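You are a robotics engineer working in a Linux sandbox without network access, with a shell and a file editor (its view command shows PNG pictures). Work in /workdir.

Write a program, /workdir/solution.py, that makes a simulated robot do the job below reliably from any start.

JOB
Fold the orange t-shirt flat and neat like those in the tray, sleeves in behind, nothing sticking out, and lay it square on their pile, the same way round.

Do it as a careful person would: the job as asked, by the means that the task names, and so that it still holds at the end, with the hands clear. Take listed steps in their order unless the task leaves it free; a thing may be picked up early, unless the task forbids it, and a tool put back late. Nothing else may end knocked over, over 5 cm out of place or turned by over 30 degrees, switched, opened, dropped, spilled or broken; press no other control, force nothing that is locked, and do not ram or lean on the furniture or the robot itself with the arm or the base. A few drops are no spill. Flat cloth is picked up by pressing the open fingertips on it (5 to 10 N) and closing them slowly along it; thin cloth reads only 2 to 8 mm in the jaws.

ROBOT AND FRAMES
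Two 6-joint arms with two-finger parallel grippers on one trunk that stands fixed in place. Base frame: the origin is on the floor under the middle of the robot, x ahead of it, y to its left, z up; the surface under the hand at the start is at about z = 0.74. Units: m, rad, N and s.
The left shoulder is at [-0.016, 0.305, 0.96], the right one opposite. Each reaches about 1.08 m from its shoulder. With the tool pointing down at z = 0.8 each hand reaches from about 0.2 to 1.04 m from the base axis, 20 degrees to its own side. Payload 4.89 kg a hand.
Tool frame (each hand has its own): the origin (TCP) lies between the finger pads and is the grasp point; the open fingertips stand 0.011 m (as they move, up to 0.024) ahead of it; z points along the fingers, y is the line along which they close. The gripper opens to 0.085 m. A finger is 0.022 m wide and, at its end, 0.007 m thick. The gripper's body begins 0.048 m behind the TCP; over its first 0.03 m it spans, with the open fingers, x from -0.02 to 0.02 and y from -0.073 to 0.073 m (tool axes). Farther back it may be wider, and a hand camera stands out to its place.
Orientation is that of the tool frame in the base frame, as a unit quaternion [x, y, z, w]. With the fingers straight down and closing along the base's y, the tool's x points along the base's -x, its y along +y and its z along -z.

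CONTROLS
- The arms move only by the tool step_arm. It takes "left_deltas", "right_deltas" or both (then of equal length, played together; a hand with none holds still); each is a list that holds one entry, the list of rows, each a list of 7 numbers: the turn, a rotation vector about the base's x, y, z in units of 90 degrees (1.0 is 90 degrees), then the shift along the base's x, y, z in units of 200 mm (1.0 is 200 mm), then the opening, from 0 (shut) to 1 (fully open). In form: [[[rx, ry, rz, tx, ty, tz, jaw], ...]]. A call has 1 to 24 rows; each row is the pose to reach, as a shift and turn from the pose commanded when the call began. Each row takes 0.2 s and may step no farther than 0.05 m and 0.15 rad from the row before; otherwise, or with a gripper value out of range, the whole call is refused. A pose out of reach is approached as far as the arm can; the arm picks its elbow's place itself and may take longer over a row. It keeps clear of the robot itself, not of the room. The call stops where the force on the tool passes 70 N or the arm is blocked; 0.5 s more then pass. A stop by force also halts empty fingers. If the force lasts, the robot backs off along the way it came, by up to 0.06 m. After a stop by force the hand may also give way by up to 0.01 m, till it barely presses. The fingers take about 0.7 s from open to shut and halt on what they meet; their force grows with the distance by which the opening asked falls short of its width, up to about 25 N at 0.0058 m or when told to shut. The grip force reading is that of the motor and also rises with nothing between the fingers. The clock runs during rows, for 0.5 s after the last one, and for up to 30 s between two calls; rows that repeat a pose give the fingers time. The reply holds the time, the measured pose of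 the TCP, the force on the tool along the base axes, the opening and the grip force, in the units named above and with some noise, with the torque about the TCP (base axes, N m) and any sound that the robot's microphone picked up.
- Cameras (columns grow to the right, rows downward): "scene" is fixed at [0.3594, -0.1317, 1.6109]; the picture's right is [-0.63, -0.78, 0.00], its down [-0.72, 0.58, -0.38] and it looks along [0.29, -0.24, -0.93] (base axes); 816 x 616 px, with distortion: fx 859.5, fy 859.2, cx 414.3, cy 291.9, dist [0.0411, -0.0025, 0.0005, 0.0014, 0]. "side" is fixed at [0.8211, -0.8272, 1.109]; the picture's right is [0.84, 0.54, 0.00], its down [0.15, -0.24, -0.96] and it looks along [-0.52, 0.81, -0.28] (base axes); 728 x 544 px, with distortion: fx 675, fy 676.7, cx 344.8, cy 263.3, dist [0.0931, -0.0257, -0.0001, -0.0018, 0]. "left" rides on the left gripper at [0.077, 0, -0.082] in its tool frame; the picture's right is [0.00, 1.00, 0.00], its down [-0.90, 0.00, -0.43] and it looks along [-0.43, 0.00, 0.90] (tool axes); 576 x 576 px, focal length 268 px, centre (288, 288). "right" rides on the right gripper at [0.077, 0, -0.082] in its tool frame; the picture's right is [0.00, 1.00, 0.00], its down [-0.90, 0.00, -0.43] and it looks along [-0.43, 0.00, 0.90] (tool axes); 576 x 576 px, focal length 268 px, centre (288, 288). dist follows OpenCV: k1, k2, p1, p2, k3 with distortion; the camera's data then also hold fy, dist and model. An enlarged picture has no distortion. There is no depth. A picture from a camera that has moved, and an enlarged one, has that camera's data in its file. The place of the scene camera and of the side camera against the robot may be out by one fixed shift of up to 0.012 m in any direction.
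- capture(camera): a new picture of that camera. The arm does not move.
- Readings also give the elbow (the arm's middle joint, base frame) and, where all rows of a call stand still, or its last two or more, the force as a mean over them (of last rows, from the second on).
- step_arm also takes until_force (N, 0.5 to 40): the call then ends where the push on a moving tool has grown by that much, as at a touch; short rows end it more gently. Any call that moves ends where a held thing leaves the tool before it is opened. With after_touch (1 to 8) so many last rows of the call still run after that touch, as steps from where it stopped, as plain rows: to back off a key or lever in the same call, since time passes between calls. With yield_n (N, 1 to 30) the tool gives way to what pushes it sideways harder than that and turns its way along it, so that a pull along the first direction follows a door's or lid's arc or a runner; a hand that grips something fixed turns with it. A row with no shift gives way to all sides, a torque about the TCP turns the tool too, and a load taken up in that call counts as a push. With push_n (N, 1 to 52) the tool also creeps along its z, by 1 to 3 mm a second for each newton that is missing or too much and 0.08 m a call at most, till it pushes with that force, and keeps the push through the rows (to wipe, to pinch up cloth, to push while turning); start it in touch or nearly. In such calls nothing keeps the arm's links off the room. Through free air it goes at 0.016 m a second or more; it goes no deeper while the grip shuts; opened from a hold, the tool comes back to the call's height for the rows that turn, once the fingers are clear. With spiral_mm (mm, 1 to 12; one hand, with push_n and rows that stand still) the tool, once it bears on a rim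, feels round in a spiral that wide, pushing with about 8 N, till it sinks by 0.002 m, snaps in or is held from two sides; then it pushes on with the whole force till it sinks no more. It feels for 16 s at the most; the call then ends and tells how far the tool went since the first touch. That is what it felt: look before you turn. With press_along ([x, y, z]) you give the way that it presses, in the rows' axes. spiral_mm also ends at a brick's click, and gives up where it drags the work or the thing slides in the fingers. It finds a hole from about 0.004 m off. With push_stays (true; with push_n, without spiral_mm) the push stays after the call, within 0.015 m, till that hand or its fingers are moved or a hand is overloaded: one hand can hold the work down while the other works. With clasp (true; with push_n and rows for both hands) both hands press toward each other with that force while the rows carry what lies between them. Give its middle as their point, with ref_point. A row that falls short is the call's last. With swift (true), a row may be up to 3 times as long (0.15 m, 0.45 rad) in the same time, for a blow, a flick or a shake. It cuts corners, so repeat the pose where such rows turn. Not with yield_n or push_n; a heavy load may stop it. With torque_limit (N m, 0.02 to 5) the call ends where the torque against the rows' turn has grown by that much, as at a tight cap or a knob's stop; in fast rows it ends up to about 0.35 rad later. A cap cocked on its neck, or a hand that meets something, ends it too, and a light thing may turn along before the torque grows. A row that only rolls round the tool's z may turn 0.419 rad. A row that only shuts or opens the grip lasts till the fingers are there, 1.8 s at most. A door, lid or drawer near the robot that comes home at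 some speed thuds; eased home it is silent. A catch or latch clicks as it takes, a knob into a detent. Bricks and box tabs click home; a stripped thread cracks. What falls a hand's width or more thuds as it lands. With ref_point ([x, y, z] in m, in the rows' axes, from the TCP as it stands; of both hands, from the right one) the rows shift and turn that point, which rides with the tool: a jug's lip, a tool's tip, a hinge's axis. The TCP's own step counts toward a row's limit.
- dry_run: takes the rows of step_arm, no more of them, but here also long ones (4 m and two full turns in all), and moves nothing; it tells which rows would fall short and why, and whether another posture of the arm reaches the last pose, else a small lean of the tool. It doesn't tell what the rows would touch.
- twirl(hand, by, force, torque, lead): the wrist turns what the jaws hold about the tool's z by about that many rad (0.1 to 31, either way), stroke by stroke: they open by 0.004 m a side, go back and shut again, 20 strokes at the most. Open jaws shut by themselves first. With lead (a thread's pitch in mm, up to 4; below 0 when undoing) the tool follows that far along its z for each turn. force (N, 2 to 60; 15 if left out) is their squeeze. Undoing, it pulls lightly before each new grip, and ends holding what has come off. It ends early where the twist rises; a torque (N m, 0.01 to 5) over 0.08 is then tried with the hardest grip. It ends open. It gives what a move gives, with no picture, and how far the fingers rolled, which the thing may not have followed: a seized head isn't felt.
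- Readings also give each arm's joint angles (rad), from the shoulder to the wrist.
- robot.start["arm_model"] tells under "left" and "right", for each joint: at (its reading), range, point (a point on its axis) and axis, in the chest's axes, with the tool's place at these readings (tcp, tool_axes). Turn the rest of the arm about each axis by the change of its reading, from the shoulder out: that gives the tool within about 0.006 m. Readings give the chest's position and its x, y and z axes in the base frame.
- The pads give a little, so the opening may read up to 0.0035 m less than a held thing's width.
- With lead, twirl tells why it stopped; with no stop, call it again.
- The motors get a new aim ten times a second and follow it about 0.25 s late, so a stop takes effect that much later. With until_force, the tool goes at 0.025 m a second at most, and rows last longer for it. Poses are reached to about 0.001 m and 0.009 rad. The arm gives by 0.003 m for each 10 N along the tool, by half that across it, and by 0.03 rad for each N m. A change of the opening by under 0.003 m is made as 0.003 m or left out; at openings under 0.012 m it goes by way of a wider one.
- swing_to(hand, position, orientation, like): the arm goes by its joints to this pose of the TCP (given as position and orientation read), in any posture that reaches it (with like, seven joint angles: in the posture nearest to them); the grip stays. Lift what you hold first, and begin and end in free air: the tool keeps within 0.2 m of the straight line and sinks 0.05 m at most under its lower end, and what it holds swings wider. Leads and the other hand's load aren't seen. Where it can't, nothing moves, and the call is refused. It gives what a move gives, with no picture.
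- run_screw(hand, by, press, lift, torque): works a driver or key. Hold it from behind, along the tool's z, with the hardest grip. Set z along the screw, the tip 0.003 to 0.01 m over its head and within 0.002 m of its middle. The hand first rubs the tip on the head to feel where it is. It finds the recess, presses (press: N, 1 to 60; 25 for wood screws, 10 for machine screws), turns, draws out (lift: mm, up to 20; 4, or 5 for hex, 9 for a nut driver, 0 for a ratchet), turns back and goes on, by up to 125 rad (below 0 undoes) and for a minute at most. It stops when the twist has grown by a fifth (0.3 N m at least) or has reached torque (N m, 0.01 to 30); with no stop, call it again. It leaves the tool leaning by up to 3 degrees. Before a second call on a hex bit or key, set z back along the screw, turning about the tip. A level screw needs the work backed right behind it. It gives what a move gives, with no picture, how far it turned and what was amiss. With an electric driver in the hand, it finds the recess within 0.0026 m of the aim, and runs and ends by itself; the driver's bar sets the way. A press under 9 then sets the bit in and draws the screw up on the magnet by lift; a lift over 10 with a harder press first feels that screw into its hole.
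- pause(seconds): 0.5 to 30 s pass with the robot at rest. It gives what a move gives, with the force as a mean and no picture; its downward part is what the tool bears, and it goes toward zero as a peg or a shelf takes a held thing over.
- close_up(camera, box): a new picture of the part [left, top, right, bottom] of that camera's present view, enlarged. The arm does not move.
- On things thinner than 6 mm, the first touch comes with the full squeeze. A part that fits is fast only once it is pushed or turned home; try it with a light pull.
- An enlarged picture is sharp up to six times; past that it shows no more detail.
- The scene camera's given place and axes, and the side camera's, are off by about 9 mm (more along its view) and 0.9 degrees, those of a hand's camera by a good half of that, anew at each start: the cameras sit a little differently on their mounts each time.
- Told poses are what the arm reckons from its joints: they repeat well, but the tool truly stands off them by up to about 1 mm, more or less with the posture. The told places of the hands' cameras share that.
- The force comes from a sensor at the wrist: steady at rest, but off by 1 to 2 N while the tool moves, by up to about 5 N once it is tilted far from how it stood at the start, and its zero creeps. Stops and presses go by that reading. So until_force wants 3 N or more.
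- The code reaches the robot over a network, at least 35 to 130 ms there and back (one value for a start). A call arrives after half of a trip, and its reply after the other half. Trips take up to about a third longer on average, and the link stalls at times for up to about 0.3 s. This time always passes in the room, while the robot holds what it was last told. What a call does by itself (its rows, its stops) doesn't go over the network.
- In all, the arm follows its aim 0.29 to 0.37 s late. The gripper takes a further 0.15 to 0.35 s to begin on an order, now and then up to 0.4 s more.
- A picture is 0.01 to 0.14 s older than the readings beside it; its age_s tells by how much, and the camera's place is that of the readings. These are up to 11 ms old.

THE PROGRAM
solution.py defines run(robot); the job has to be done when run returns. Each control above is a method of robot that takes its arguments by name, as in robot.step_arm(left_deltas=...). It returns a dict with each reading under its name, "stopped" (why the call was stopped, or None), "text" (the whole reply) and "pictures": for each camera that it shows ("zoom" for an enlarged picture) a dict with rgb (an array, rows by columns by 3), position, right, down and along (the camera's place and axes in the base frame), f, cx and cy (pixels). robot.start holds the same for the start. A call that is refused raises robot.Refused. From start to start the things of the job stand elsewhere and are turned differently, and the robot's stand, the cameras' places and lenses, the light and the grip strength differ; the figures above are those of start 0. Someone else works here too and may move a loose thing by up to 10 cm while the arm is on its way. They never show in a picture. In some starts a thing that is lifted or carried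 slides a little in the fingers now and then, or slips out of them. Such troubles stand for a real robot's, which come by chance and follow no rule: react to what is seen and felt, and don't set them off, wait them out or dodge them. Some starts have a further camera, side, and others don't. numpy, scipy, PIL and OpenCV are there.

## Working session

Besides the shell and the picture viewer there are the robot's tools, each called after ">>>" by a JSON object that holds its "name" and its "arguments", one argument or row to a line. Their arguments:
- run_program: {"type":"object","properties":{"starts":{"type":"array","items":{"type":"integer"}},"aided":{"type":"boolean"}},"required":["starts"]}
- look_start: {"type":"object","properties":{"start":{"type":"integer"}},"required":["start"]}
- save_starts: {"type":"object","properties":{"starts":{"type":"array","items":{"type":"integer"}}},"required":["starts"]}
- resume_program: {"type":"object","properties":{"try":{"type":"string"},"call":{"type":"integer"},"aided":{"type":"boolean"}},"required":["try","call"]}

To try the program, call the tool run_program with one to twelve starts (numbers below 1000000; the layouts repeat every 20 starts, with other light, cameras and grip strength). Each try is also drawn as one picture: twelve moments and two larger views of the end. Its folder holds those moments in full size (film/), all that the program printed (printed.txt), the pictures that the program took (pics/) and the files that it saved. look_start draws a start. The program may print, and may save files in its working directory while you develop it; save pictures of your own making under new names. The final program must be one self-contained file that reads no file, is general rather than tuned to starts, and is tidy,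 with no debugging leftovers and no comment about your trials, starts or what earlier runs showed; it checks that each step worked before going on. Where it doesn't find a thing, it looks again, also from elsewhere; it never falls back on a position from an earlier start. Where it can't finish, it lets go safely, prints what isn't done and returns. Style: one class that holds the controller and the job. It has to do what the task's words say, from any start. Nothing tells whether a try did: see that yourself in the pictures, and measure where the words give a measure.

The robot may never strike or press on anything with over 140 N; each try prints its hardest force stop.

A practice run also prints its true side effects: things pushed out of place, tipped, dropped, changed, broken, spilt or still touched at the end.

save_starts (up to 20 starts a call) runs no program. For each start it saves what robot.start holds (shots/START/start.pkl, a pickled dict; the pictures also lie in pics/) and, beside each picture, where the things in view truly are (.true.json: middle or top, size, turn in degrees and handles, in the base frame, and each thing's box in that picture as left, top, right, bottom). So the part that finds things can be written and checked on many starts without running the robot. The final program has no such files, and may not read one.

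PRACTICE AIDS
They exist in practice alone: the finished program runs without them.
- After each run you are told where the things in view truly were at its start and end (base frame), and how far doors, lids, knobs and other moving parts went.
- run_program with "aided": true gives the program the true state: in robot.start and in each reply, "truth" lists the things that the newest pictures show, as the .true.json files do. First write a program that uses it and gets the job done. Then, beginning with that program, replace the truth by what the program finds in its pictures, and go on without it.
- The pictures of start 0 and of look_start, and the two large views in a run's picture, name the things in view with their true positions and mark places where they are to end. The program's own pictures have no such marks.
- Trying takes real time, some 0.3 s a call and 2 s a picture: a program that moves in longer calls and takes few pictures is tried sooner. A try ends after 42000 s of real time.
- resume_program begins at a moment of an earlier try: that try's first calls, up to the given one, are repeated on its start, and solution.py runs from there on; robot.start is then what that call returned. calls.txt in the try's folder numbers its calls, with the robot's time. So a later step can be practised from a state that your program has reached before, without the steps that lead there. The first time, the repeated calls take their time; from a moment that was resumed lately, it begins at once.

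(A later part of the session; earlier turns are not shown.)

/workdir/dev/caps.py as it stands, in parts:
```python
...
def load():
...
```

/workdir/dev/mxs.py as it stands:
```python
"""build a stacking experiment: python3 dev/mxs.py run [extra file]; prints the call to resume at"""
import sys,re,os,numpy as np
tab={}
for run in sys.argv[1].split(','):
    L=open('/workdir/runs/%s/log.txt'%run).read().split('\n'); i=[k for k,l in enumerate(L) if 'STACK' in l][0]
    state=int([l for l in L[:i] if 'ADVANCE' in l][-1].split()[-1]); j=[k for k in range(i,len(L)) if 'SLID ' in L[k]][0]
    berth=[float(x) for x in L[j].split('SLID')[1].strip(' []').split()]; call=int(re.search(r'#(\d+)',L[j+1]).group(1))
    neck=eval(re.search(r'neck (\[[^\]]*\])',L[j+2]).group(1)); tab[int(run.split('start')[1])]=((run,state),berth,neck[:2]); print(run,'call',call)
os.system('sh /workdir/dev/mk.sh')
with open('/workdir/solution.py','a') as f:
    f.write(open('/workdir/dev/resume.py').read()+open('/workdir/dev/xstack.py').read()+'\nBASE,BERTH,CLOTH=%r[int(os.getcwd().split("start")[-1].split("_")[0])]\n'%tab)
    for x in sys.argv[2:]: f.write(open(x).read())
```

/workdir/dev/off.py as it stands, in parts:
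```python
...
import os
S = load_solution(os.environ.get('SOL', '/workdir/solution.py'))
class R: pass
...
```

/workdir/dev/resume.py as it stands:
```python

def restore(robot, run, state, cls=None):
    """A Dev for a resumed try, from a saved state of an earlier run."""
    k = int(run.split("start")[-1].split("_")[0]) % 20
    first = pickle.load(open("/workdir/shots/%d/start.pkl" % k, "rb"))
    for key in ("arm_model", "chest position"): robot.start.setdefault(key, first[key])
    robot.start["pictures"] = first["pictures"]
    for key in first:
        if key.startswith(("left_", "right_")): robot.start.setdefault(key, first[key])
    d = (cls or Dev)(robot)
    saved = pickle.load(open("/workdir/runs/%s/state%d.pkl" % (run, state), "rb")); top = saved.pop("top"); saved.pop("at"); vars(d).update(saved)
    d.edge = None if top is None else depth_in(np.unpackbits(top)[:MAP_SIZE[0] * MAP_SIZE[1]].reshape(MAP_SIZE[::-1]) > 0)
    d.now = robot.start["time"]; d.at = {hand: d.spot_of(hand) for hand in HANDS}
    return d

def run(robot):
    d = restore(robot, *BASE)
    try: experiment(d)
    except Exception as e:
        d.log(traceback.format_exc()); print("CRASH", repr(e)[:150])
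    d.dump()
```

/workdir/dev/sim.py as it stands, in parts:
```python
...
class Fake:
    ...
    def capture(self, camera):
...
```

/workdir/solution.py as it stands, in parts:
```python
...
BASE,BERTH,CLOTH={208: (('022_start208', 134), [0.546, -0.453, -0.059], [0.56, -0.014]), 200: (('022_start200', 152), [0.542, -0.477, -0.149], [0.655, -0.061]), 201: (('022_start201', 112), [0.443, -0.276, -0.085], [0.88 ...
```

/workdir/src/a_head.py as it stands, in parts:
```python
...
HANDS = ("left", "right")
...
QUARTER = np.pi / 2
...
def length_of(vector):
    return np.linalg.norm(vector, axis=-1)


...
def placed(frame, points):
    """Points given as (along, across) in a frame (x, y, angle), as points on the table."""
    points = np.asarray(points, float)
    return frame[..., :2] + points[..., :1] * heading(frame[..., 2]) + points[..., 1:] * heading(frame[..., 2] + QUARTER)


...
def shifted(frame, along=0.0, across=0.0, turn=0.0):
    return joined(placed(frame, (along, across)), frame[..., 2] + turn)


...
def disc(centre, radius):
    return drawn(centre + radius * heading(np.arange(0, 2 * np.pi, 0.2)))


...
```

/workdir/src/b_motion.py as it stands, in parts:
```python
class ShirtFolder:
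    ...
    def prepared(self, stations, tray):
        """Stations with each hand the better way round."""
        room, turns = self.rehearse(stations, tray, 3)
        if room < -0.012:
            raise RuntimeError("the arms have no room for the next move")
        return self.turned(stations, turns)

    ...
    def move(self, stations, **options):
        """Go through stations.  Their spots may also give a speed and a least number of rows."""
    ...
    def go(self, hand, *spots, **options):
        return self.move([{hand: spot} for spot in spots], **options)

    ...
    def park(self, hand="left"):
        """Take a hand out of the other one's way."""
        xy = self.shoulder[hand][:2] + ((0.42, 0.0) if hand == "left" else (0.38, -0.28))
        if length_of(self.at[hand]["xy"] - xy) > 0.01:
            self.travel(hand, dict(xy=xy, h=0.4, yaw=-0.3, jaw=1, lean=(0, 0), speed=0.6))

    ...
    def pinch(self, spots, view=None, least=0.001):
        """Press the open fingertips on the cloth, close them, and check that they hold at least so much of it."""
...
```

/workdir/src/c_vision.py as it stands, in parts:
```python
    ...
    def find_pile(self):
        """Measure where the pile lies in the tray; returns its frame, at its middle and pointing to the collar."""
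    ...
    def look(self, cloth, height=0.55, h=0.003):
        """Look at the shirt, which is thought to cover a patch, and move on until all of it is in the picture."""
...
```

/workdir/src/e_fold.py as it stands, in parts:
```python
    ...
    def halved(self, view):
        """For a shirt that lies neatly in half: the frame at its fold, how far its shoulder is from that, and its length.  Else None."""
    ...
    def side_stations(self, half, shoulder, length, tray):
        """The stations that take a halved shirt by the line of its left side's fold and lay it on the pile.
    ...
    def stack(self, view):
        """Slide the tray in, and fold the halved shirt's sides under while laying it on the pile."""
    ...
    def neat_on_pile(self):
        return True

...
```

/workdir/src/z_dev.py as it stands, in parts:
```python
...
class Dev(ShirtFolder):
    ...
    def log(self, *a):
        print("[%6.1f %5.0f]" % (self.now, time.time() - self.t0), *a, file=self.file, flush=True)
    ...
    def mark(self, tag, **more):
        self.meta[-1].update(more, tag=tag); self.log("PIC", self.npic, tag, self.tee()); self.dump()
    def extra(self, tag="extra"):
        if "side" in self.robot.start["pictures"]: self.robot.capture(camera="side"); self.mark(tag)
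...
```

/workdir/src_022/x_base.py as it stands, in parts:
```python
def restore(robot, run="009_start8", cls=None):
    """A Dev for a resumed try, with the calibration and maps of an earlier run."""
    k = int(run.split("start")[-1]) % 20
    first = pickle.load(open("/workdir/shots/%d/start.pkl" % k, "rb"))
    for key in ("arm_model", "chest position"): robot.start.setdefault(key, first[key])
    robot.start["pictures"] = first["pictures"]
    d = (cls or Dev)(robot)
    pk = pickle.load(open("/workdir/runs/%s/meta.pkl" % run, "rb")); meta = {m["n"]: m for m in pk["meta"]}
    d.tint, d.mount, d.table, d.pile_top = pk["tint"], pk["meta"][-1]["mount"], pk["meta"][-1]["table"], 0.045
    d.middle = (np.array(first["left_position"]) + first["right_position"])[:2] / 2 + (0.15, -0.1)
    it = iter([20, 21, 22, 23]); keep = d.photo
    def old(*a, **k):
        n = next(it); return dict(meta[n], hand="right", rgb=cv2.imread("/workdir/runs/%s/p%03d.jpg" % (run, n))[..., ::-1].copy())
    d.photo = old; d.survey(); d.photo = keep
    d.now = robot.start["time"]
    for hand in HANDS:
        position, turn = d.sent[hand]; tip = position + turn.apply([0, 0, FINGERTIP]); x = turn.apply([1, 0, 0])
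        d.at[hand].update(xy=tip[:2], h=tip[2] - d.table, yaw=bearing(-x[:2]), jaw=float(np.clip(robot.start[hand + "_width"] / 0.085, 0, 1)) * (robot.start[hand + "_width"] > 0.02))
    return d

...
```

View /workdir/view/a.png

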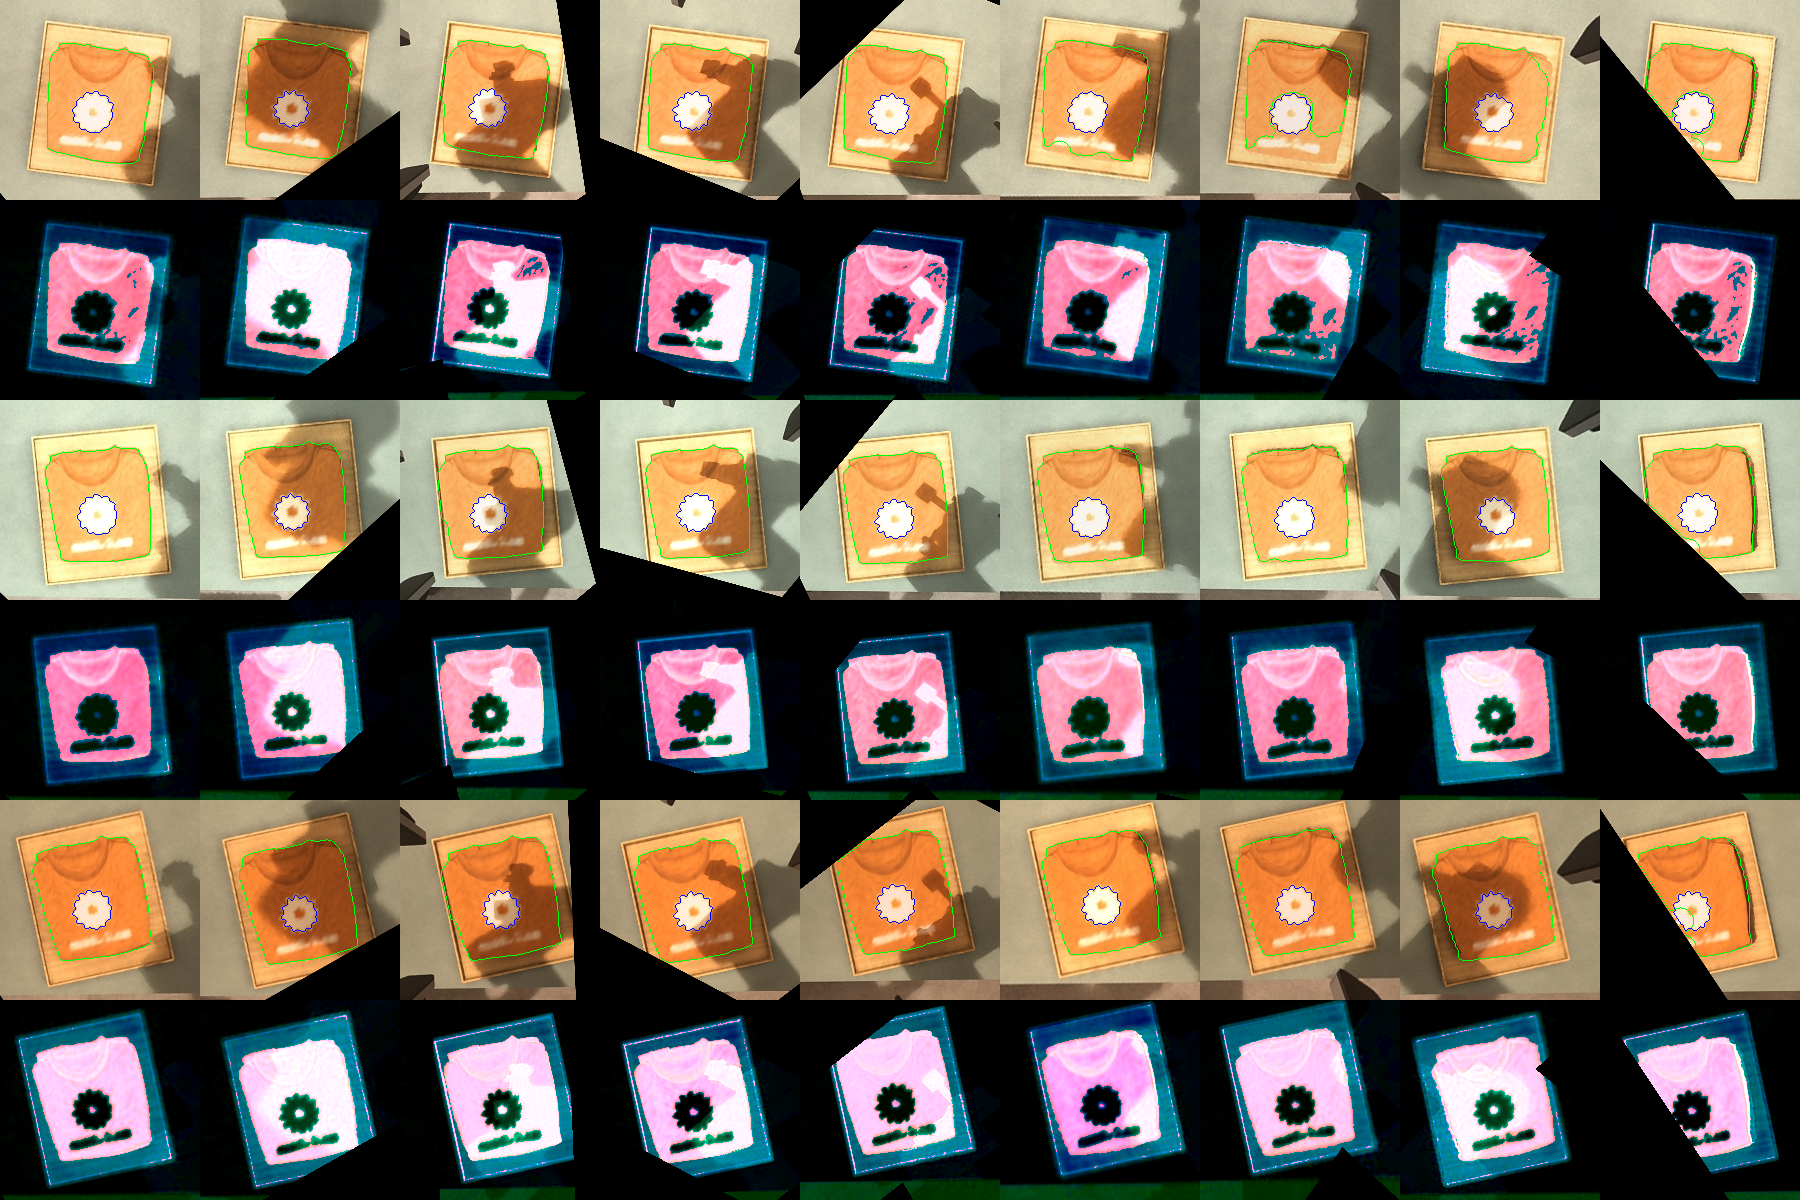

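```bash
cd /workdir; echo 'cd /workdir/src && cat a_head.py b_motion.py c_vision.py d_spread.py e_fold.py z_dev.py > ../solution.py && cp ../solution.py ../dev/lib_build.py' > dev/mk.sh
sed -i "s#os.environ.get('SOL', '/workdir/solution.py')#os.environ.get('SOL', '/workdir/dev/lib_build.py')#" dev/off.py
python3 dev/mxs.py 022_start208,022_start200,022_start201
cat > dev/fin.sh <<'E'
# sh dev/fin.sh runs.. : final packets + hang and side pictures of the first run
cd /workdir; rm -f view/a.png; python3 dev/finals.py view/a.png "$@"
E
sh dev/fin.sh 030_start208 022_start208 && python3 -c "
import cv2; a=cv2.imread('view/a.png'); a=a[:,:a.shape[1]//2]; b=cv2.imread('runs/030_start208/p006.jpg'); c=cv2.imread('runs/030_start208/p008.jpg')
h=a.shape[0]; r=lambda i: cv2.resize(i,(i.shape[1]*h//i.shape[0],h)); import numpy as np; cv2.imwrite('view/a.png',np.hstack([a,r(b),r(c)]))"; ls -la view/a.png
```

```text
022_start208 call 154
022_start200 call 173
022_start201 call 133
-rw-r--r-- 1 agent agent 979153 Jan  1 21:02 view/a.png
```

View /workdir/view/a.png

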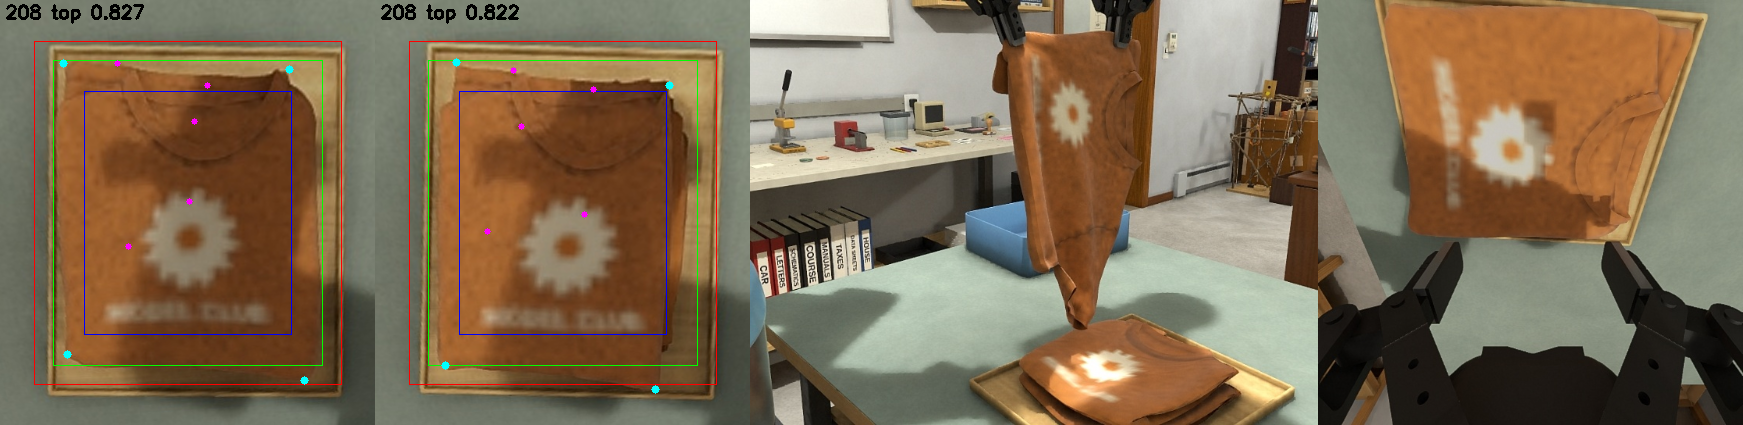

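```bash
cd /workdir; python3 -c "
import pickle
m=pickle.load(open('runs/030_start208/meta.pkl','rb'))['meta']
for k,v in m[6]['truth'].items(): print(k,v)
"; grep JUDGE runs/022_start208/log.txt | tail -1 | cut -c1-400; for k in 200 201 202 205 213 218; do grep JUDGE runs/022_start$k/log.txt | tail -1 | sed 's/.*halved//' | cut -c1-200; done
```

```text
shirt tray {'name': 'shirt tray', 'centre': [0.545, -0.454, 0.747], 'size': [0.27, 0.32, 0.014], 'yaw': -94.0, 'tilt': 0, 'foot_top_z': [0.74, 0.754]}
folded club shirt {'name': 'folded club shirt', 'centre': [0.547, -0.447, 0.776], 'size': [0.215, 0.244, 0.021], 'yaw': -93.0, 'tilt': 0, 'foot_top_z': [0.766, 0.786]}
orange t-shirt {'name': 'orange t-shirt', 'centre': [0.532, -0.449, 0.8], 'corners': [[0.672, -0.354, 0.787], [0.439, -0.345, 0.812], [0.408, -0.533, 0.804], [0.657, -0.534, 0.797]], 'top_z': 0.827, 'own_corners': [[0.669, -0.397, 0.785], [0.62, -0.456, 0.788], [0.523, -0.398, 0.795], [0.556, -0.449, 0.806]], 'lies_open': 0.28, 'neck': [0.648, -0.468, 0.794]}
[ 265.5  1515] JUDGE [ 0.148 -0.173  0.401] score 39 {'cuff-1': 0.19} print True waist False halved (array([ 0.34389012, -0.08026339,  0.36081617]), np.float64(0.19038338600073318), np.float64(0.2439831013041718))
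 (array([ 0.42736595, -0.14744935,  0.39922784]), np.float64(0.20202223387072793), np.float64(0.2574886416626642))
 (array([ 0.64709586, -0.40406587,  0.1948684 ]), np.float64(0.1973511339618464), np.float64(0.252080283516305))
 (array([ 0.44475496, -0.0897347 ,  0.3610392 ]), np.float64(0.20659530793831607), np.float64(0.2572583819183231))
 (array([ 0.54986063,  0.03803144, -1.76486479]), np.float64(0.19492587708733755), np.float64(0.2598659185795858))
 (array([ 0.36786567, -0.09786619,  0.18900931]), np.float64(0.19935399805567555), np.float64(0.2535975604689855))
 (array([ 0.49845275, -0.01728982, -1.37839181]), np.float64(0.20084212992202308), np.float64(0.263971965075747))
```

```bash
cd /workdir; python3 -c "
import cv2,numpy as np
ims=[]
import pickle
for r in ('030_start208','022_start208','022_start200','022_start213','022_start205','022_start218','022_start201','022_start202'):
    m=pickle.load(open('runs/%s/meta.pkl'%r,'rb'))['meta']
    s=[x for x in m if x.get('tag')=='final' and x['cam']=='side']
    if not s: continue
    x=s[-1]; c=np.array(x['truth']['orange t-shirt']['centre'])-x['position']; z=c@x['along']; u=int(x['cx']+x['f']*(c@x['right'])/z); v=int(x['cy']+x['f']*(c@x['down'])/z)
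    im=cv2.imread('runs/%s/p%03d.jpg'%(r,x['n'])); w=int(.2*x['f']/z); im=cv2.copyMakeBorder(im,400,400,400,400,0)[400+v-w//2:400+v+w//2,400+u-w:400+u+w]
    im=cv2.resize(im,(800,400),interpolation=cv2.INTER_CUBIC); cv2.putText(im,'%s %s'%(r,x['truth']['orange t-shirt']['top_z']),(5,20),0,.7,(255,255,255),2); ims.append(im)
while len(ims)%2: ims.append(ims[0]*0)
cv2.imwrite('view/a.png',np.vstack([np.hstack(ims[i:i+2]) for i in range(0,len(ims),2)])); print(len(ims))"
```

```text
8
```

View /workdir/view/a.png

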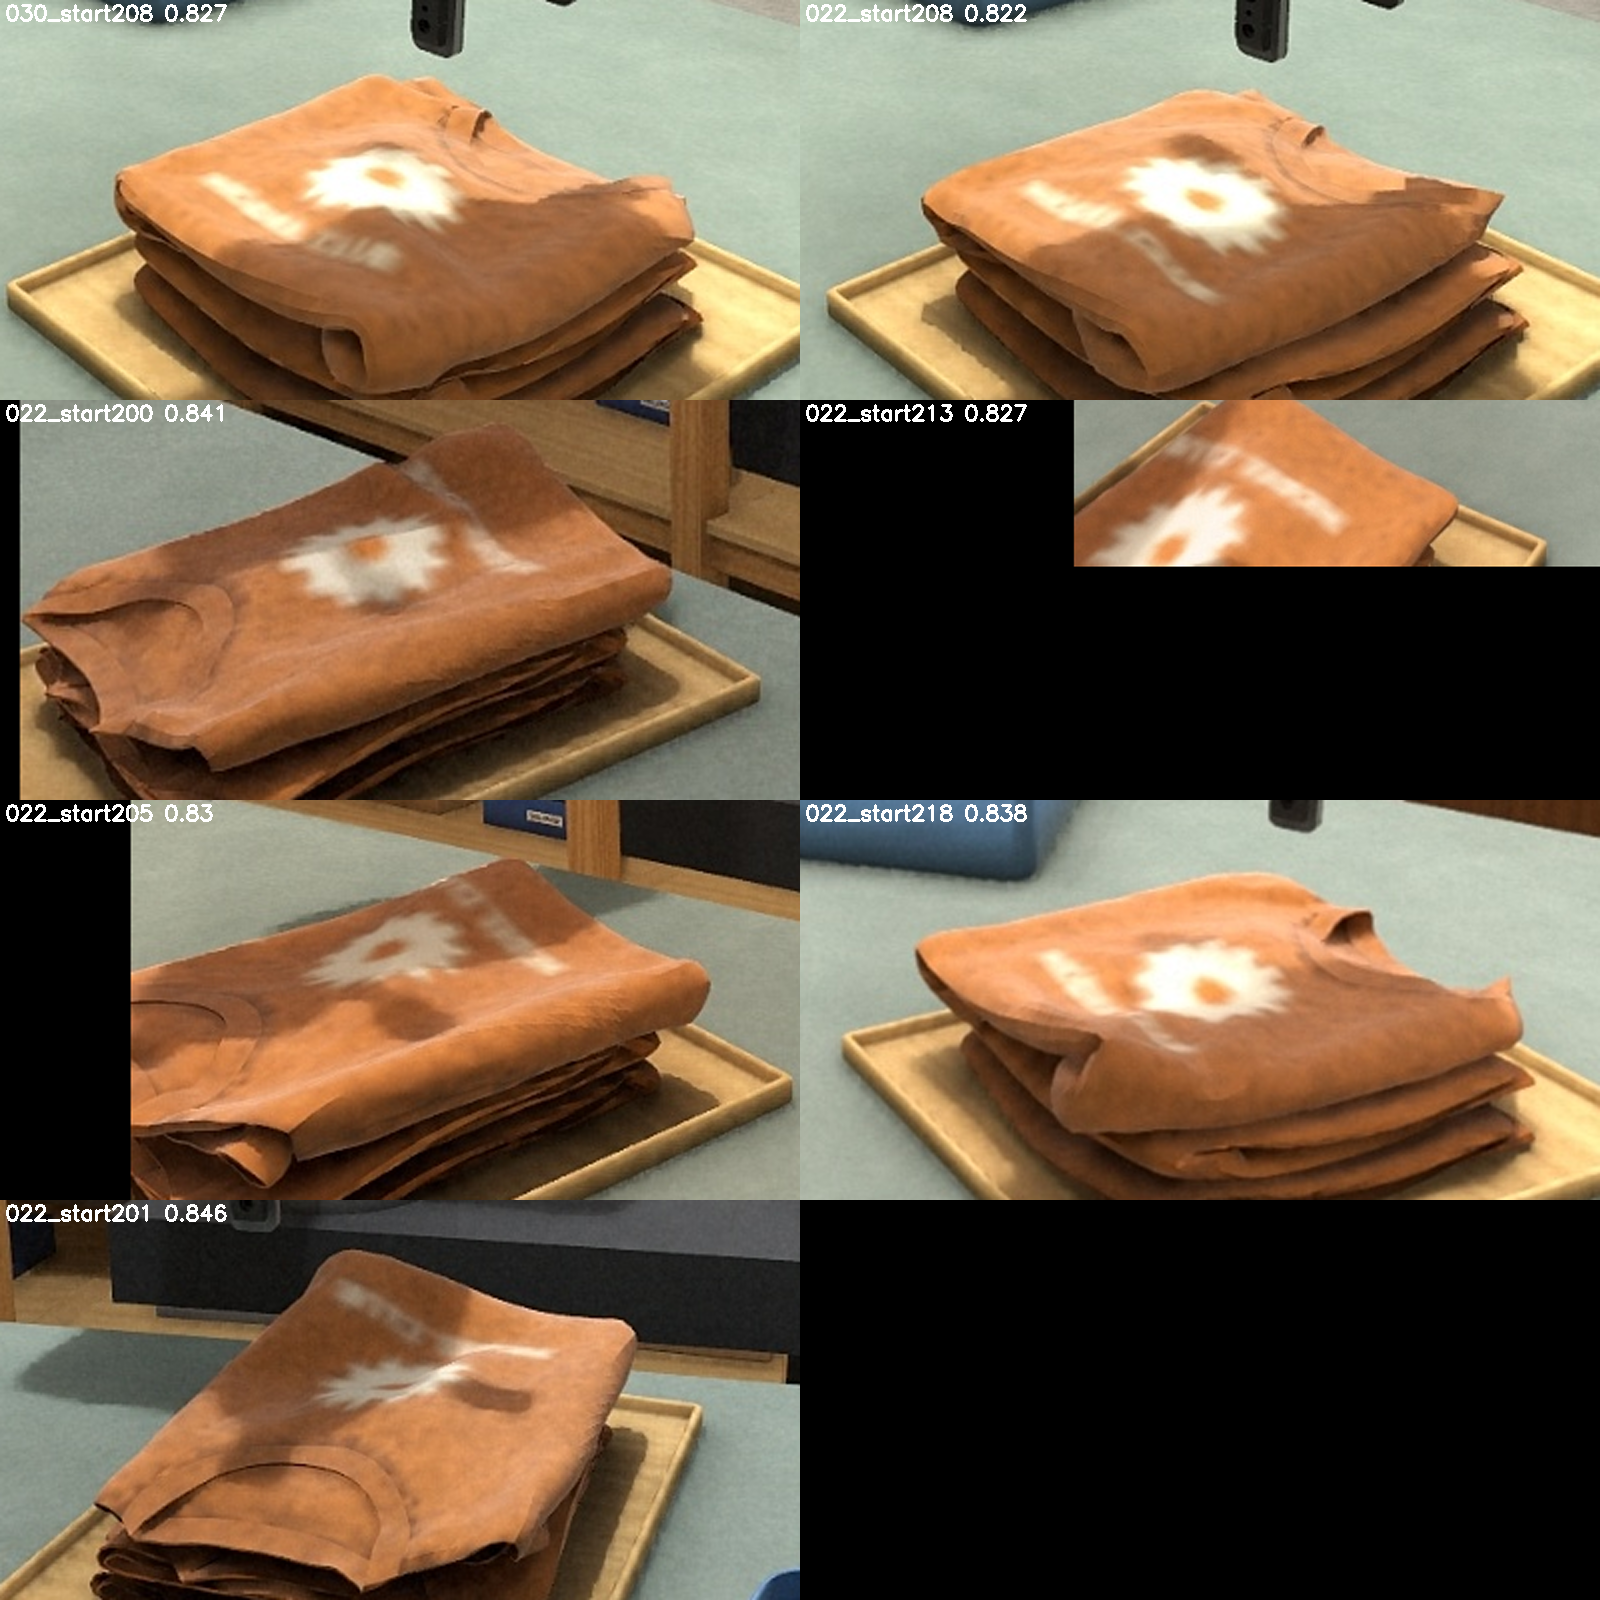

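```bash
cd /workdir
cat > dev/xpat.py <<'E'

def pat(d, places):
    pile = shifted(d.tray, *d.pile)
    for along, across in places:
        xy = placed(pile, (along, across))
        d.go("right", dict(h=d.pile_top + 0.075, speed=0.24), dict(xy=xy, yaw=pile[2] + QUARTER, jaw=0.7, lean=(0, 0), speed=0.4))
        d.go("right", dict(h=d.pile_top + 0.035, speed=0.1))
        d.go("right", dict(h=d.pile_top - 0.005, speed=0.1), until_force=8)
        d.go("right", dict(h=d.pile_top + 0.075, speed=0.1))
        d.extra("pat")

def experiment(d):
    d.pile_top = 0.046; d.room = np.ones_like(d.edge); d.tray_home = d.tray; d.tray = np.array(BERTH); d.history.append("x")
    d.slide_tray = lambda goal: None; d.plan_berth = lambda cloth: None
    d.stack(d.look(disc(np.array(CLOTH), 0.1))); d.neat_on_pile()
    pat(d, [(-0.08, -0.08), (-0.08, 0.08), (0.05, 0.08), (0.05, -0.08)]); d.neat_on_pile()
E
python3 dev/mxs.py 022_start208,022_start200,022_start201 dev/xpat.py
```

```text
022_start208 call 154
022_start200 call 173
022_start201 call 133
```

>>> {"name": "resume_program", "arguments": {
  "try": "022_start208",
  "call": 154,
  "aided": true
}}

```text
start 208: the program ran to its end; ended at 362 s after 49 calls; force stops 0; side effects: club tray was pushed out of place; picture: runs/031_start208/film.png
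truly, at the start (base frame, m): orange t-shirt middle [0.529, -0.31, 0.775], its own corners (two of the hem, then the upper outer ends) [[0.448, -0.305, 0.742], [0.524, -0.287, 0.741], [0.546, -0.408, 0.741], [0.468, -0.237, 0.743]], the middle of its top edge [0.62, -0.363, 0.741], 17% lying open; folded club shirt middle [0.507, -0.724, 0.776], turned -93.0 degrees; folded club shirt middle [0.505, -0.736, 0.755], turned -96.0 degrees; shirt tray middle [0.506, -0.731, 0.747], turned -95.0 degrees
truly, at the end (base frame, m): orange t-shirt middle [0.532, -0.447, 0.799], its own corners (two of the hem, then the upper outer ends) [[0.67, -0.403, 0.79], [0.621, -0.459, 0.788], [0.522, -0.398, 0.793], [0.558, -0.457, 0.805]], the middle of its top edge [0.646, -0.466, 0.794], 28% lying open; folded club shirt middle [0.547, -0.447, 0.776], turned -93.0 degrees; folded club shirt middle [0.544, -0.458, 0.755], turned -95.0 degrees; shirt tray middle [0.545, -0.454, 0.747], turned -94.0 degrees
```

```bash
cd /workdir; grep -E "PIC|until_f" runs/031_start208/log.txt | tail -18 | sed 's/corners.*neck/neck/' | cut -c1-190; cat > dev/sides.py <<'E'
"""side views of the packet: python3 dev/sides.py tag,tag runs.."""
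import cv2,numpy as np,pickle,sys
ims=[]
for r in sys.argv[2:]:
    m=pickle.load(open('/workdir/runs/%s/meta.pkl'%r,'rb'))['meta']
    for x in [x for x in m if x.get('tag') in sys.argv[1].split(',') and x['cam']=='side' and 'orange t-shirt' in x['truth']]:
        c=np.array(x['truth']['orange t-shirt']['centre'])-x['position']; z=c@x['along']; u=int(x['cx']+x['f']*(c@x['right'])/z); v=int(x['cy']+x['f']*(c@x['down'])/z)
        im=cv2.imread('/workdir/runs/%s/p%03d.jpg'%(r,x['n'])); w=int(.2*x['f']/z); im=cv2.copyMakeBorder(im,600,600,600,600,0)[600+v-w//2:600+v+w//2,600+u-w:600+u+w]
        im=cv2.resize(im,(520,260),interpolation=cv2.INTER_CUBIC); cv2.putText(im,'%s %s'%(r,x['truth']['orange t-shirt']['top_z']),(5,20),0,.6,(255,255,255),2); ims.append(im)
while len(ims)%3: ims.append(ims[0]*0)
cv2.imwrite('/workdir/view/a.png',np.vstack([np.hstack(ims[i:i+3]) for i in range(0,len(ims),3)])); print(len(ims))
E
python3 dev/sides.py final,pat 031_start208
```

```text
[ 290.6     5] PIC 3 pile neck [0.56, -0.014, 0.747] open 0.5 top 0.778
[ 295.7    10] PIC 5 hover neck [0.56, -0.014, 0.747] open 0.5 top 0.778
[ 304.0    26]   #13 left_de,right_d,until_f rows 6 dt 4.9  | l [0.324, 0.019, 0.771] w0.0423 F[0.3, 0.2, 1.5] | r [0.488, 0.08, 0.771] w0.0421 F[0.0, 0.2, -0.3]
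[ 311.6   126] PIC 6 hang neck [0.65, -0.364, 1.072] open 0.11 top 1.19
[ 326.3   246] PIC 7 final neck [0.647, -0.466, 0.793] open 0.27 top 0.845
[ 328.1   248] PIC 8 final neck [0.647, -0.466, 0.793] open 0.27 top 0.845
[ 328.1   248] PIC 9 final neck [0.647, -0.466, 0.793] open 0.27 top 0.845
[ 335.5   286]   #27 right_d,until_f rows 2 dt 2.2 stopped in row 2 (right hand): the force on the tool changed by as much as was asked; the commanded pose now l | r [0.459, -0.525, 0.813] w
[ 337.0   304] PIC 10 pat neck [0.646, -0.467, 0.794] open 0.27 top 0.828
[ 342.2   327]   #32 right_d,until_f rows 2 dt 2.3 stopped in row 2 (right hand): the force on the tool changed by as much as was asked; the commanded pose now l | r [0.469, -0.364, 0.814] w
[ 343.7   338] PIC 11 pat neck [0.646, -0.467, 0.794] open 0.28 top 0.828
[ 348.9   361]   #37 right_d,until_f rows 2 dt 2.4 stopped in row 2 (right hand): the force on the tool changed by as much as was asked; the commanded pose now l | r [0.6, -0.373, 0.814] w0.
[ 350.3   375] PIC 12 pat neck [0.646, -0.466, 0.794] open 0.28 top 0.828
[ 357.1   397]   #42 right_d,until_f rows 2 dt 2.3 stopped in row 2 (right hand): the force on the tool changed by as much as was asked; the commanded pose now l | r [0.589, -0.532, 0.814] w
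[ 358.6   408] PIC 13 pat neck [0.646, -0.466, 0.794] open 0.28 top 0.828
[ 360.6   410] PIC 14 final neck [0.646, -0.466, 0.794] open 0.28 top 0.828
[ 362.4   411] PIC 15 final neck [0.646, -0.466, 0.794] open 0.28 top 0.828
[ 362.4   412] PIC 16 final neck [0.646, -0.466, 0.794] open 0.28 top 0.828
6
```

View /workdir/view/a.png

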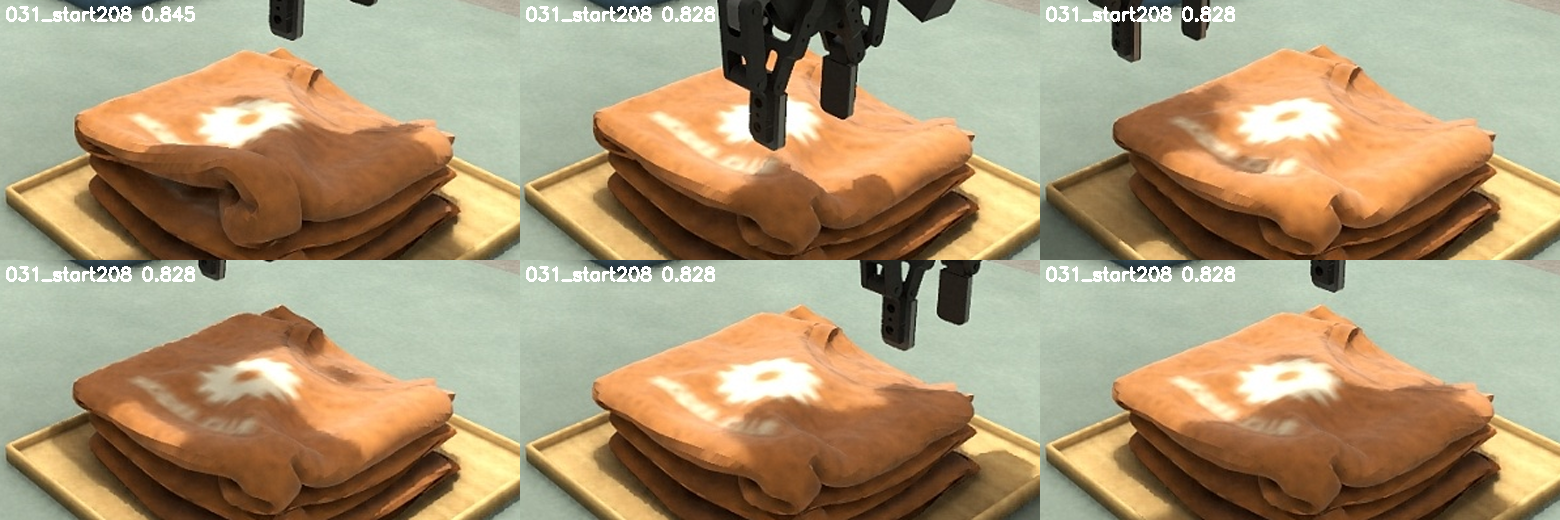

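```bash
cd /workdir; cat > dev/xsteps.py <<'E'

def experiment(d):
    d.pile_top = 0.046; d.room = np.ones_like(d.edge); d.tray_home = d.tray; d.tray = np.array(BERTH); d.history.append("x")
    d.find_pile(); view = d.look(disc(np.array(CLOTH), 0.1), 0.42, 0.006)
    half, shoulder, length = d.halved(view)
    stations = d.prepared(d.side_stations(half, shoulder, length, d.tray), None)
    d.pinch(stations[0], None, 0.003); d.move(stations[1:6]); d.extra("step")
    def mix(a, b, s): return {h: {k: (a[h][k] + s * (np.asarray(b[h][k]) - a[h][k]) if k in ("xy", "h", "lean") else b[h][k]) for k in b[h]} for h in HANDS}
    steps = [mix(stations[5], stations[6], s) for s in (0.3, 0.55, 0.8)] + stations[6:11]
    for s in steps:
        d.move([s]); d.extra("step")
    d.move(stations[11:]); d.park(); d.neat_on_pile()
E
python3 dev/mxs.py 022_start208 dev/xsteps.py
```

```text
022_start208 call 154
```

>>> {"name": "resume_program", "arguments": {
  "try": "022_start208",
  "call": 154,
  "aided": true
}}

```text
start 208: the program ran to its end; ended at 336 s after 36 calls; force stops 0; side effects: club tray was pushed out of place; picture: runs/032_start208/film.png
truly, at the start (base frame, m): orange t-shirt middle [0.529, -0.31, 0.775], its own corners (two of the hem, then the upper outer ends) [[0.448, -0.305, 0.742], [0.524, -0.287, 0.741], [0.546, -0.408, 0.741], [0.468, -0.237, 0.743]], the middle of its top edge [0.62, -0.363, 0.741], 17% lying open; folded club shirt middle [0.507, -0.724, 0.776], turned -93.0 degrees; folded club shirt middle [0.505, -0.736, 0.755], turned -96.0 degrees; shirt tray middle [0.506, -0.731, 0.747], turned -95.0 degrees
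truly, at the end (base frame, m): orange t-shirt middle [0.531, -0.453, 0.799], its own corners (two of the hem, then the upper outer ends) [[0.668, -0.4, 0.787], [0.615, -0.454, 0.788], [0.517, -0.424, 0.789], [0.552, -0.449, 0.8]], the middle of its top edge [0.646, -0.468, 0.793], 29% lying open; folded club shirt middle [0.547, -0.447, 0.776], turned -93.0 degrees; folded club shirt middle [0.544, -0.458, 0.755], turned -95.0 degrees; shirt tray middle [0.545, -0.454, 0.747], turned -94.0 degrees
```

```bash
cd /workdir; cat > dev/steps.py <<'E'
"""side views of the lay onto the pile: python3 dev/steps.py run"""
import cv2,numpy as np,pickle,sys
ims=[]; r=sys.argv[1]
m=pickle.load(open('/workdir/runs/%s/meta.pkl'%r,'rb'))['meta']; p=[x for x in m if 'folded club shirt' in x['truth']][0]['truth']['folded club shirt']['centre']
for x in [x for x in m if x.get('tag') in ('step','final','hang') and x['cam']=='side']:
    c=np.array(p)+(0,0,.08)-x['position']; z=c@x['along']; u=int(x['cx']+x['f']*(c@x['right'])/z); v=int(x['cy']+x['f']*(c@x['down'])/z)
    im=cv2.imread('/workdir/runs/%s/p%03d.jpg'%(r,x['n'])); w=int(.2*x['f']/z); im=cv2.copyMakeBorder(im,600,600,600,600,0)[600+v-w:600+v+w,600+u-w:600+u+w]
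    im=cv2.resize(im,(380,380),interpolation=cv2.INTER_CUBIC); cv2.putText(im,'%s'%(x['truth'].get('orange t-shirt',{}).get('top_z')),(5,20),0,.6,(255,255,255),2); ims.append(im)
while len(ims)%5: ims.append(ims[0]*0)
cv2.imwrite('/workdir/view/a.png',np.vstack([np.hstack(ims[i:i+5]) for i in range(0,len(ims),5)])); print(len(ims))
E
python3 dev/steps.py 032_start208
```

```text
10
```

View /workdir/view/a.png

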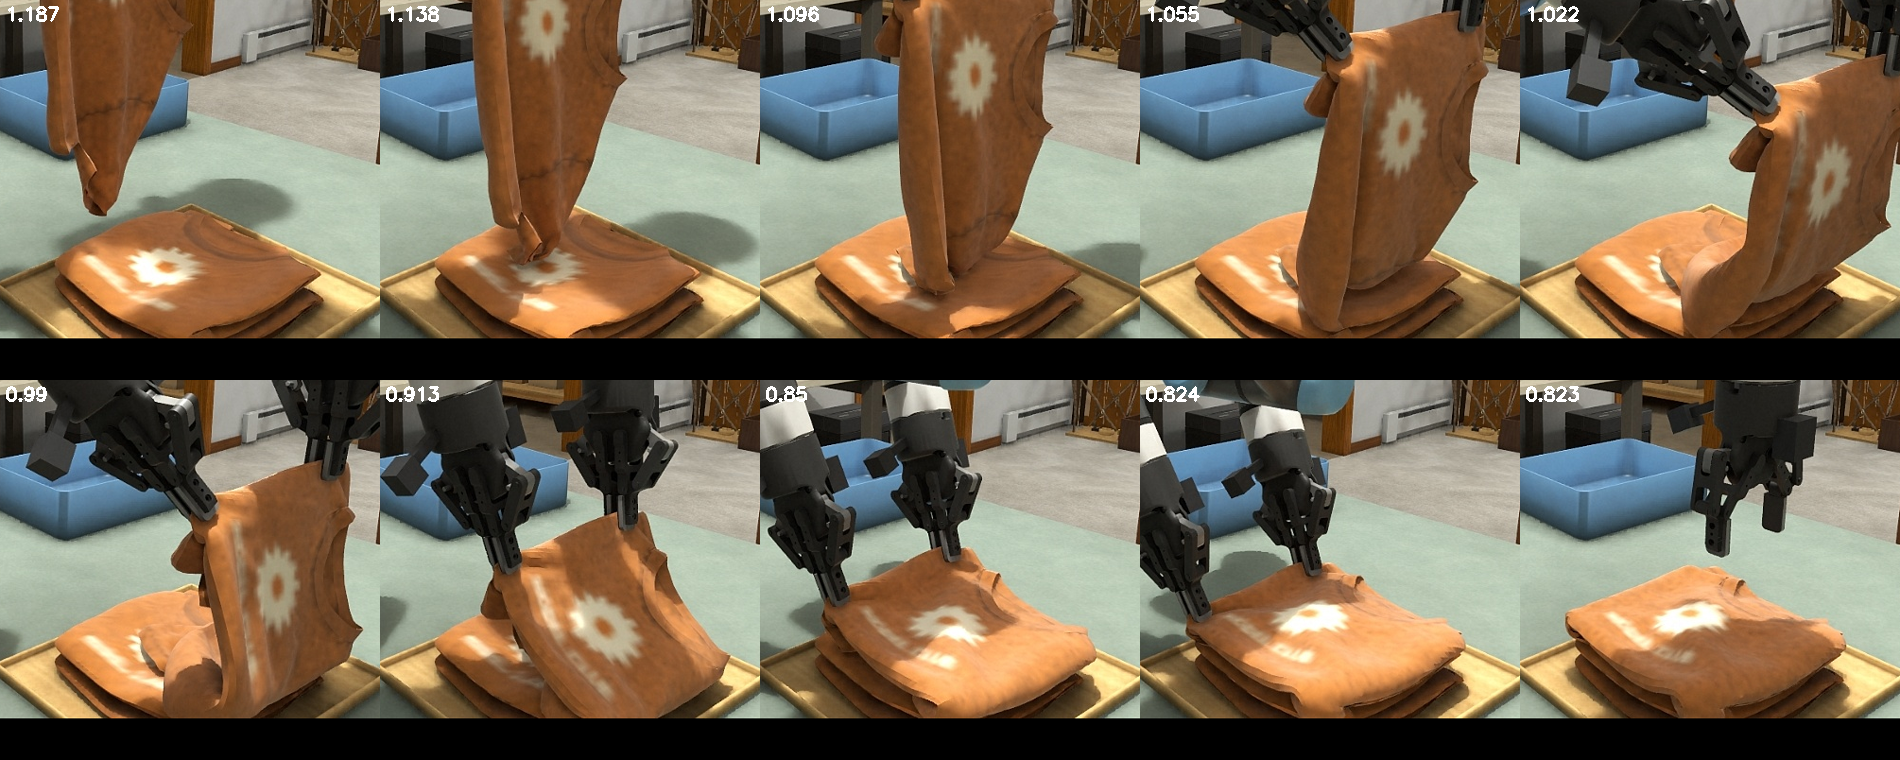

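```bash
cd /workdir; cat > dev/xhang.py <<'E'

def experiment(d):
    d.pile_top = 0.046; d.room = np.ones_like(d.edge); d.tray_home = d.tray; d.tray = np.array(BERTH); d.history.append("x")
    d.find_pile(); view = d.look(disc(np.array(CLOTH), 0.1), 0.42, 0.006)
    half, shoulder, length = d.halved(view)
    stations = d.prepared(d.side_stations(half, shoulder, length, d.tray), None)
    stations[0]["left"]["lean"] = stations[0]["left"]["lean"] * 4; stations[0]["right"]["lean"] = stations[0]["right"]["lean"] * 3
    d.pinch(stations[0], None, 0.003); d.move(stations[1:6])
    base = stations[5]
    def show(tag):
        d.log("VARIANT", tag); d.extra("step"); d.robot.capture(camera="scene"); d.mark("scene")
    def vary(ll=1, rl=1, twist=0, pull=0, out=0):
        u = base["right"]["xy"] - base["left"]["xy"]; u = u / length_of(u)
        d.move([dict(left=dict(base["left"], lean=base["left"]["lean"] * ll + (0, out), yaw=base["left"]["yaw"] + twist, xy=base["left"]["xy"] - pull * u, rows=3),
                     right=dict(base["right"], lean=base["right"]["lean"] * rl + (0, out), rows=3))]); d.go("left", dict(rows=2)); show((ll, rl, twist, pull, out))
    show("base"); vary(4, 3); vary(1, 1, 0, 0.008); vary(1, 1, -0.5); vary(1, 1, 0.5); vary(1, 1, 0, 0.015); vary(1, 1, 0, 0, 0.4)
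E
python3 dev/mxs.py 022_start208 dev/xhang.py
```

```text
022_start208 call 154
```

>>> {"name": "resume_program", "arguments": {
  "try": "022_start208",
  "call": 154,
  "aided": true
}}

```text
start 208: the program ran to its end; ended at 311 s after 15 calls; force stops 0; side effects: club tray was pushed out of place; club tee is still touched; picture: runs/033_start208/film.png
truly, at the start (base frame, m): orange t-shirt middle [0.529, -0.31, 0.775], its own corners (two of the hem, then the upper outer ends) [[0.448, -0.305, 0.742], [0.524, -0.287, 0.741], [0.546, -0.408, 0.741], [0.468, -0.237, 0.743]], the middle of its top edge [0.62, -0.363, 0.741], 17% lying open; folded club shirt middle [0.507, -0.724, 0.776], turned -93.0 degrees; folded club shirt middle [0.505, -0.736, 0.755], turned -96.0 degrees; shirt tray middle [0.506, -0.731, 0.747], turned -95.0 degrees
truly, at the end (base frame, m): orange t-shirt middle [0.535, -0.346, 1.044], its own corners (two of the hem, then the upper outer ends) [[0.669, -0.331, 1.128], [0.628, -0.316, 0.887], [0.531, -0.363, 0.817], [0.558, -0.322, 1.043]], the middle of its top edge [0.653, -0.357, 1.069], 9% lying open; folded club shirt middle [0.547, -0.447, 0.776], turned -93.0 degrees
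CRASH RuntimeError('a move was stopped: stopped in row 2 (left hand): the arm was blocked (arm near the other arm); the commanded pose is now the measured o
```

```bash
cd /workdir; cut -c1-250 runs/033_start208/log.txt | grep -v File | tail -22 | head -14
```

```text
[ 293.6     7]   #7 right_d,swift rows 4 dt 2.7  | r [0.493, 0.083, 0.925] w0.0423 F[0.2, 0.4, -1.4]
[ 295.5     8]   #8 left_de,swift rows 6 dt 1.9  | l [0.316, 0.017, 0.924] w0.0428 F[-0.1, -0.3, 1.4]
[ 297.5     9]   #9 left_de,right_d rows 2 dt 2.0  | l [0.316, 0.016, 0.874] w0.0428 F[0.4, -0.4, 1.6] | r [0.494, 0.082, 0.875] w0.0423 F[-0.2, 0.9, -1.3]
[ 302.3    19]   #10 left_de,right_d,until_f rows 6 dt 4.8  | l [0.316, 0.016, 0.773] w0.0428 F[0.2, 0.2, 2.3] | r [0.493, 0.083, 0.772] w0.0428 F[-0.1, 0.7, -1.1]
[ 305.9    55]   #11 left_de,right_d,push_n,press_a rows 11 dt 3.6  | l [0.317, 0.016, 0.769] w0.0044 F[0.8, 0.7, 7.4] | r [0.494, 0.083, 0.77] w0.0060 F[-0.3, -1.0, 8.4]
[ 310.4   104]   #12 left_de,right_d,swift rows 19 dt 4.5  | l [0.442, -0.339, 1.191] w0.0039 F[0.2, 1.3, 0.3] | r [0.626, -0.35, 1.19] w0.0060 F[-0.5, 0.0, -0.7]
[ 310.4   104] VARIANT base
[ 310.4   106] PIC 4 step corners [[0.669, -0.331, 1.128], [0.63, -0.31, 0.889], [0.533, -0.345, 0.817], [0.558, -0.316, 1.045]] neck [0.654, -0.354, 1.07] open 0.08 top 1.183
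[ 310.4   108] PIC 5 scene corners [[0.669, -0.331, 1.128], [0.629, -0.314, 0.888], [0.533, -0.352, 0.817], [0.558, -0.319, 1.044]] neck [0.654, -0.357, 1.07] open 0.09 top 1.183
[ 311.4   118]   #15 left_de,right_d rows 3 dt 1.0 stopped in row 2 (left hand): the arm was blocked (arm near the other arm); the commanded pose is now the meas SHORT:time: 311.4 left_position: [0.4426, -0.3384, 1.191] left_orientation: [0.014, 0.98
[ 311.4   118] Traceback (most recent call last):
    try: experiment(d)
         ~~~~~~~~~~^^^
    show("base"); vary(4, 3); vary(1, 1, 0, 0.008); vary(1, 1, -0.5); vary(1, 1, 0.5); vary(1, 1, 0, 0.015); vary(1, 1, 0, 0, 0.4)
```

```bash
cd /workdir; python3 -c "
import cv2,numpy as np
a=cv2.imread('runs/033_start208/p004.jpg'); b=cv2.imread('runs/032_start208/p003.jpg'); c=cv2.imread('runs/033_start208/p005.jpg')
import glob
print([ (g,cv2.imread(g).shape) for g in sorted(glob.glob('runs/032_start208/p00[345].jpg'))])
b=cv2.imread('runs/032_start208/p004.jpg')
cv2.imwrite('view/a.png',np.hstack([a[:,150:620],b[:,150:620],c[:544]]))"
```

```text
[('runs/032_start208/p003.jpg', (576, 576, 3)), ('runs/032_start208/p004.jpg', (544, 728, 3)), ('runs/032_start208/p005.jpg', (544, 728, 3))]
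```

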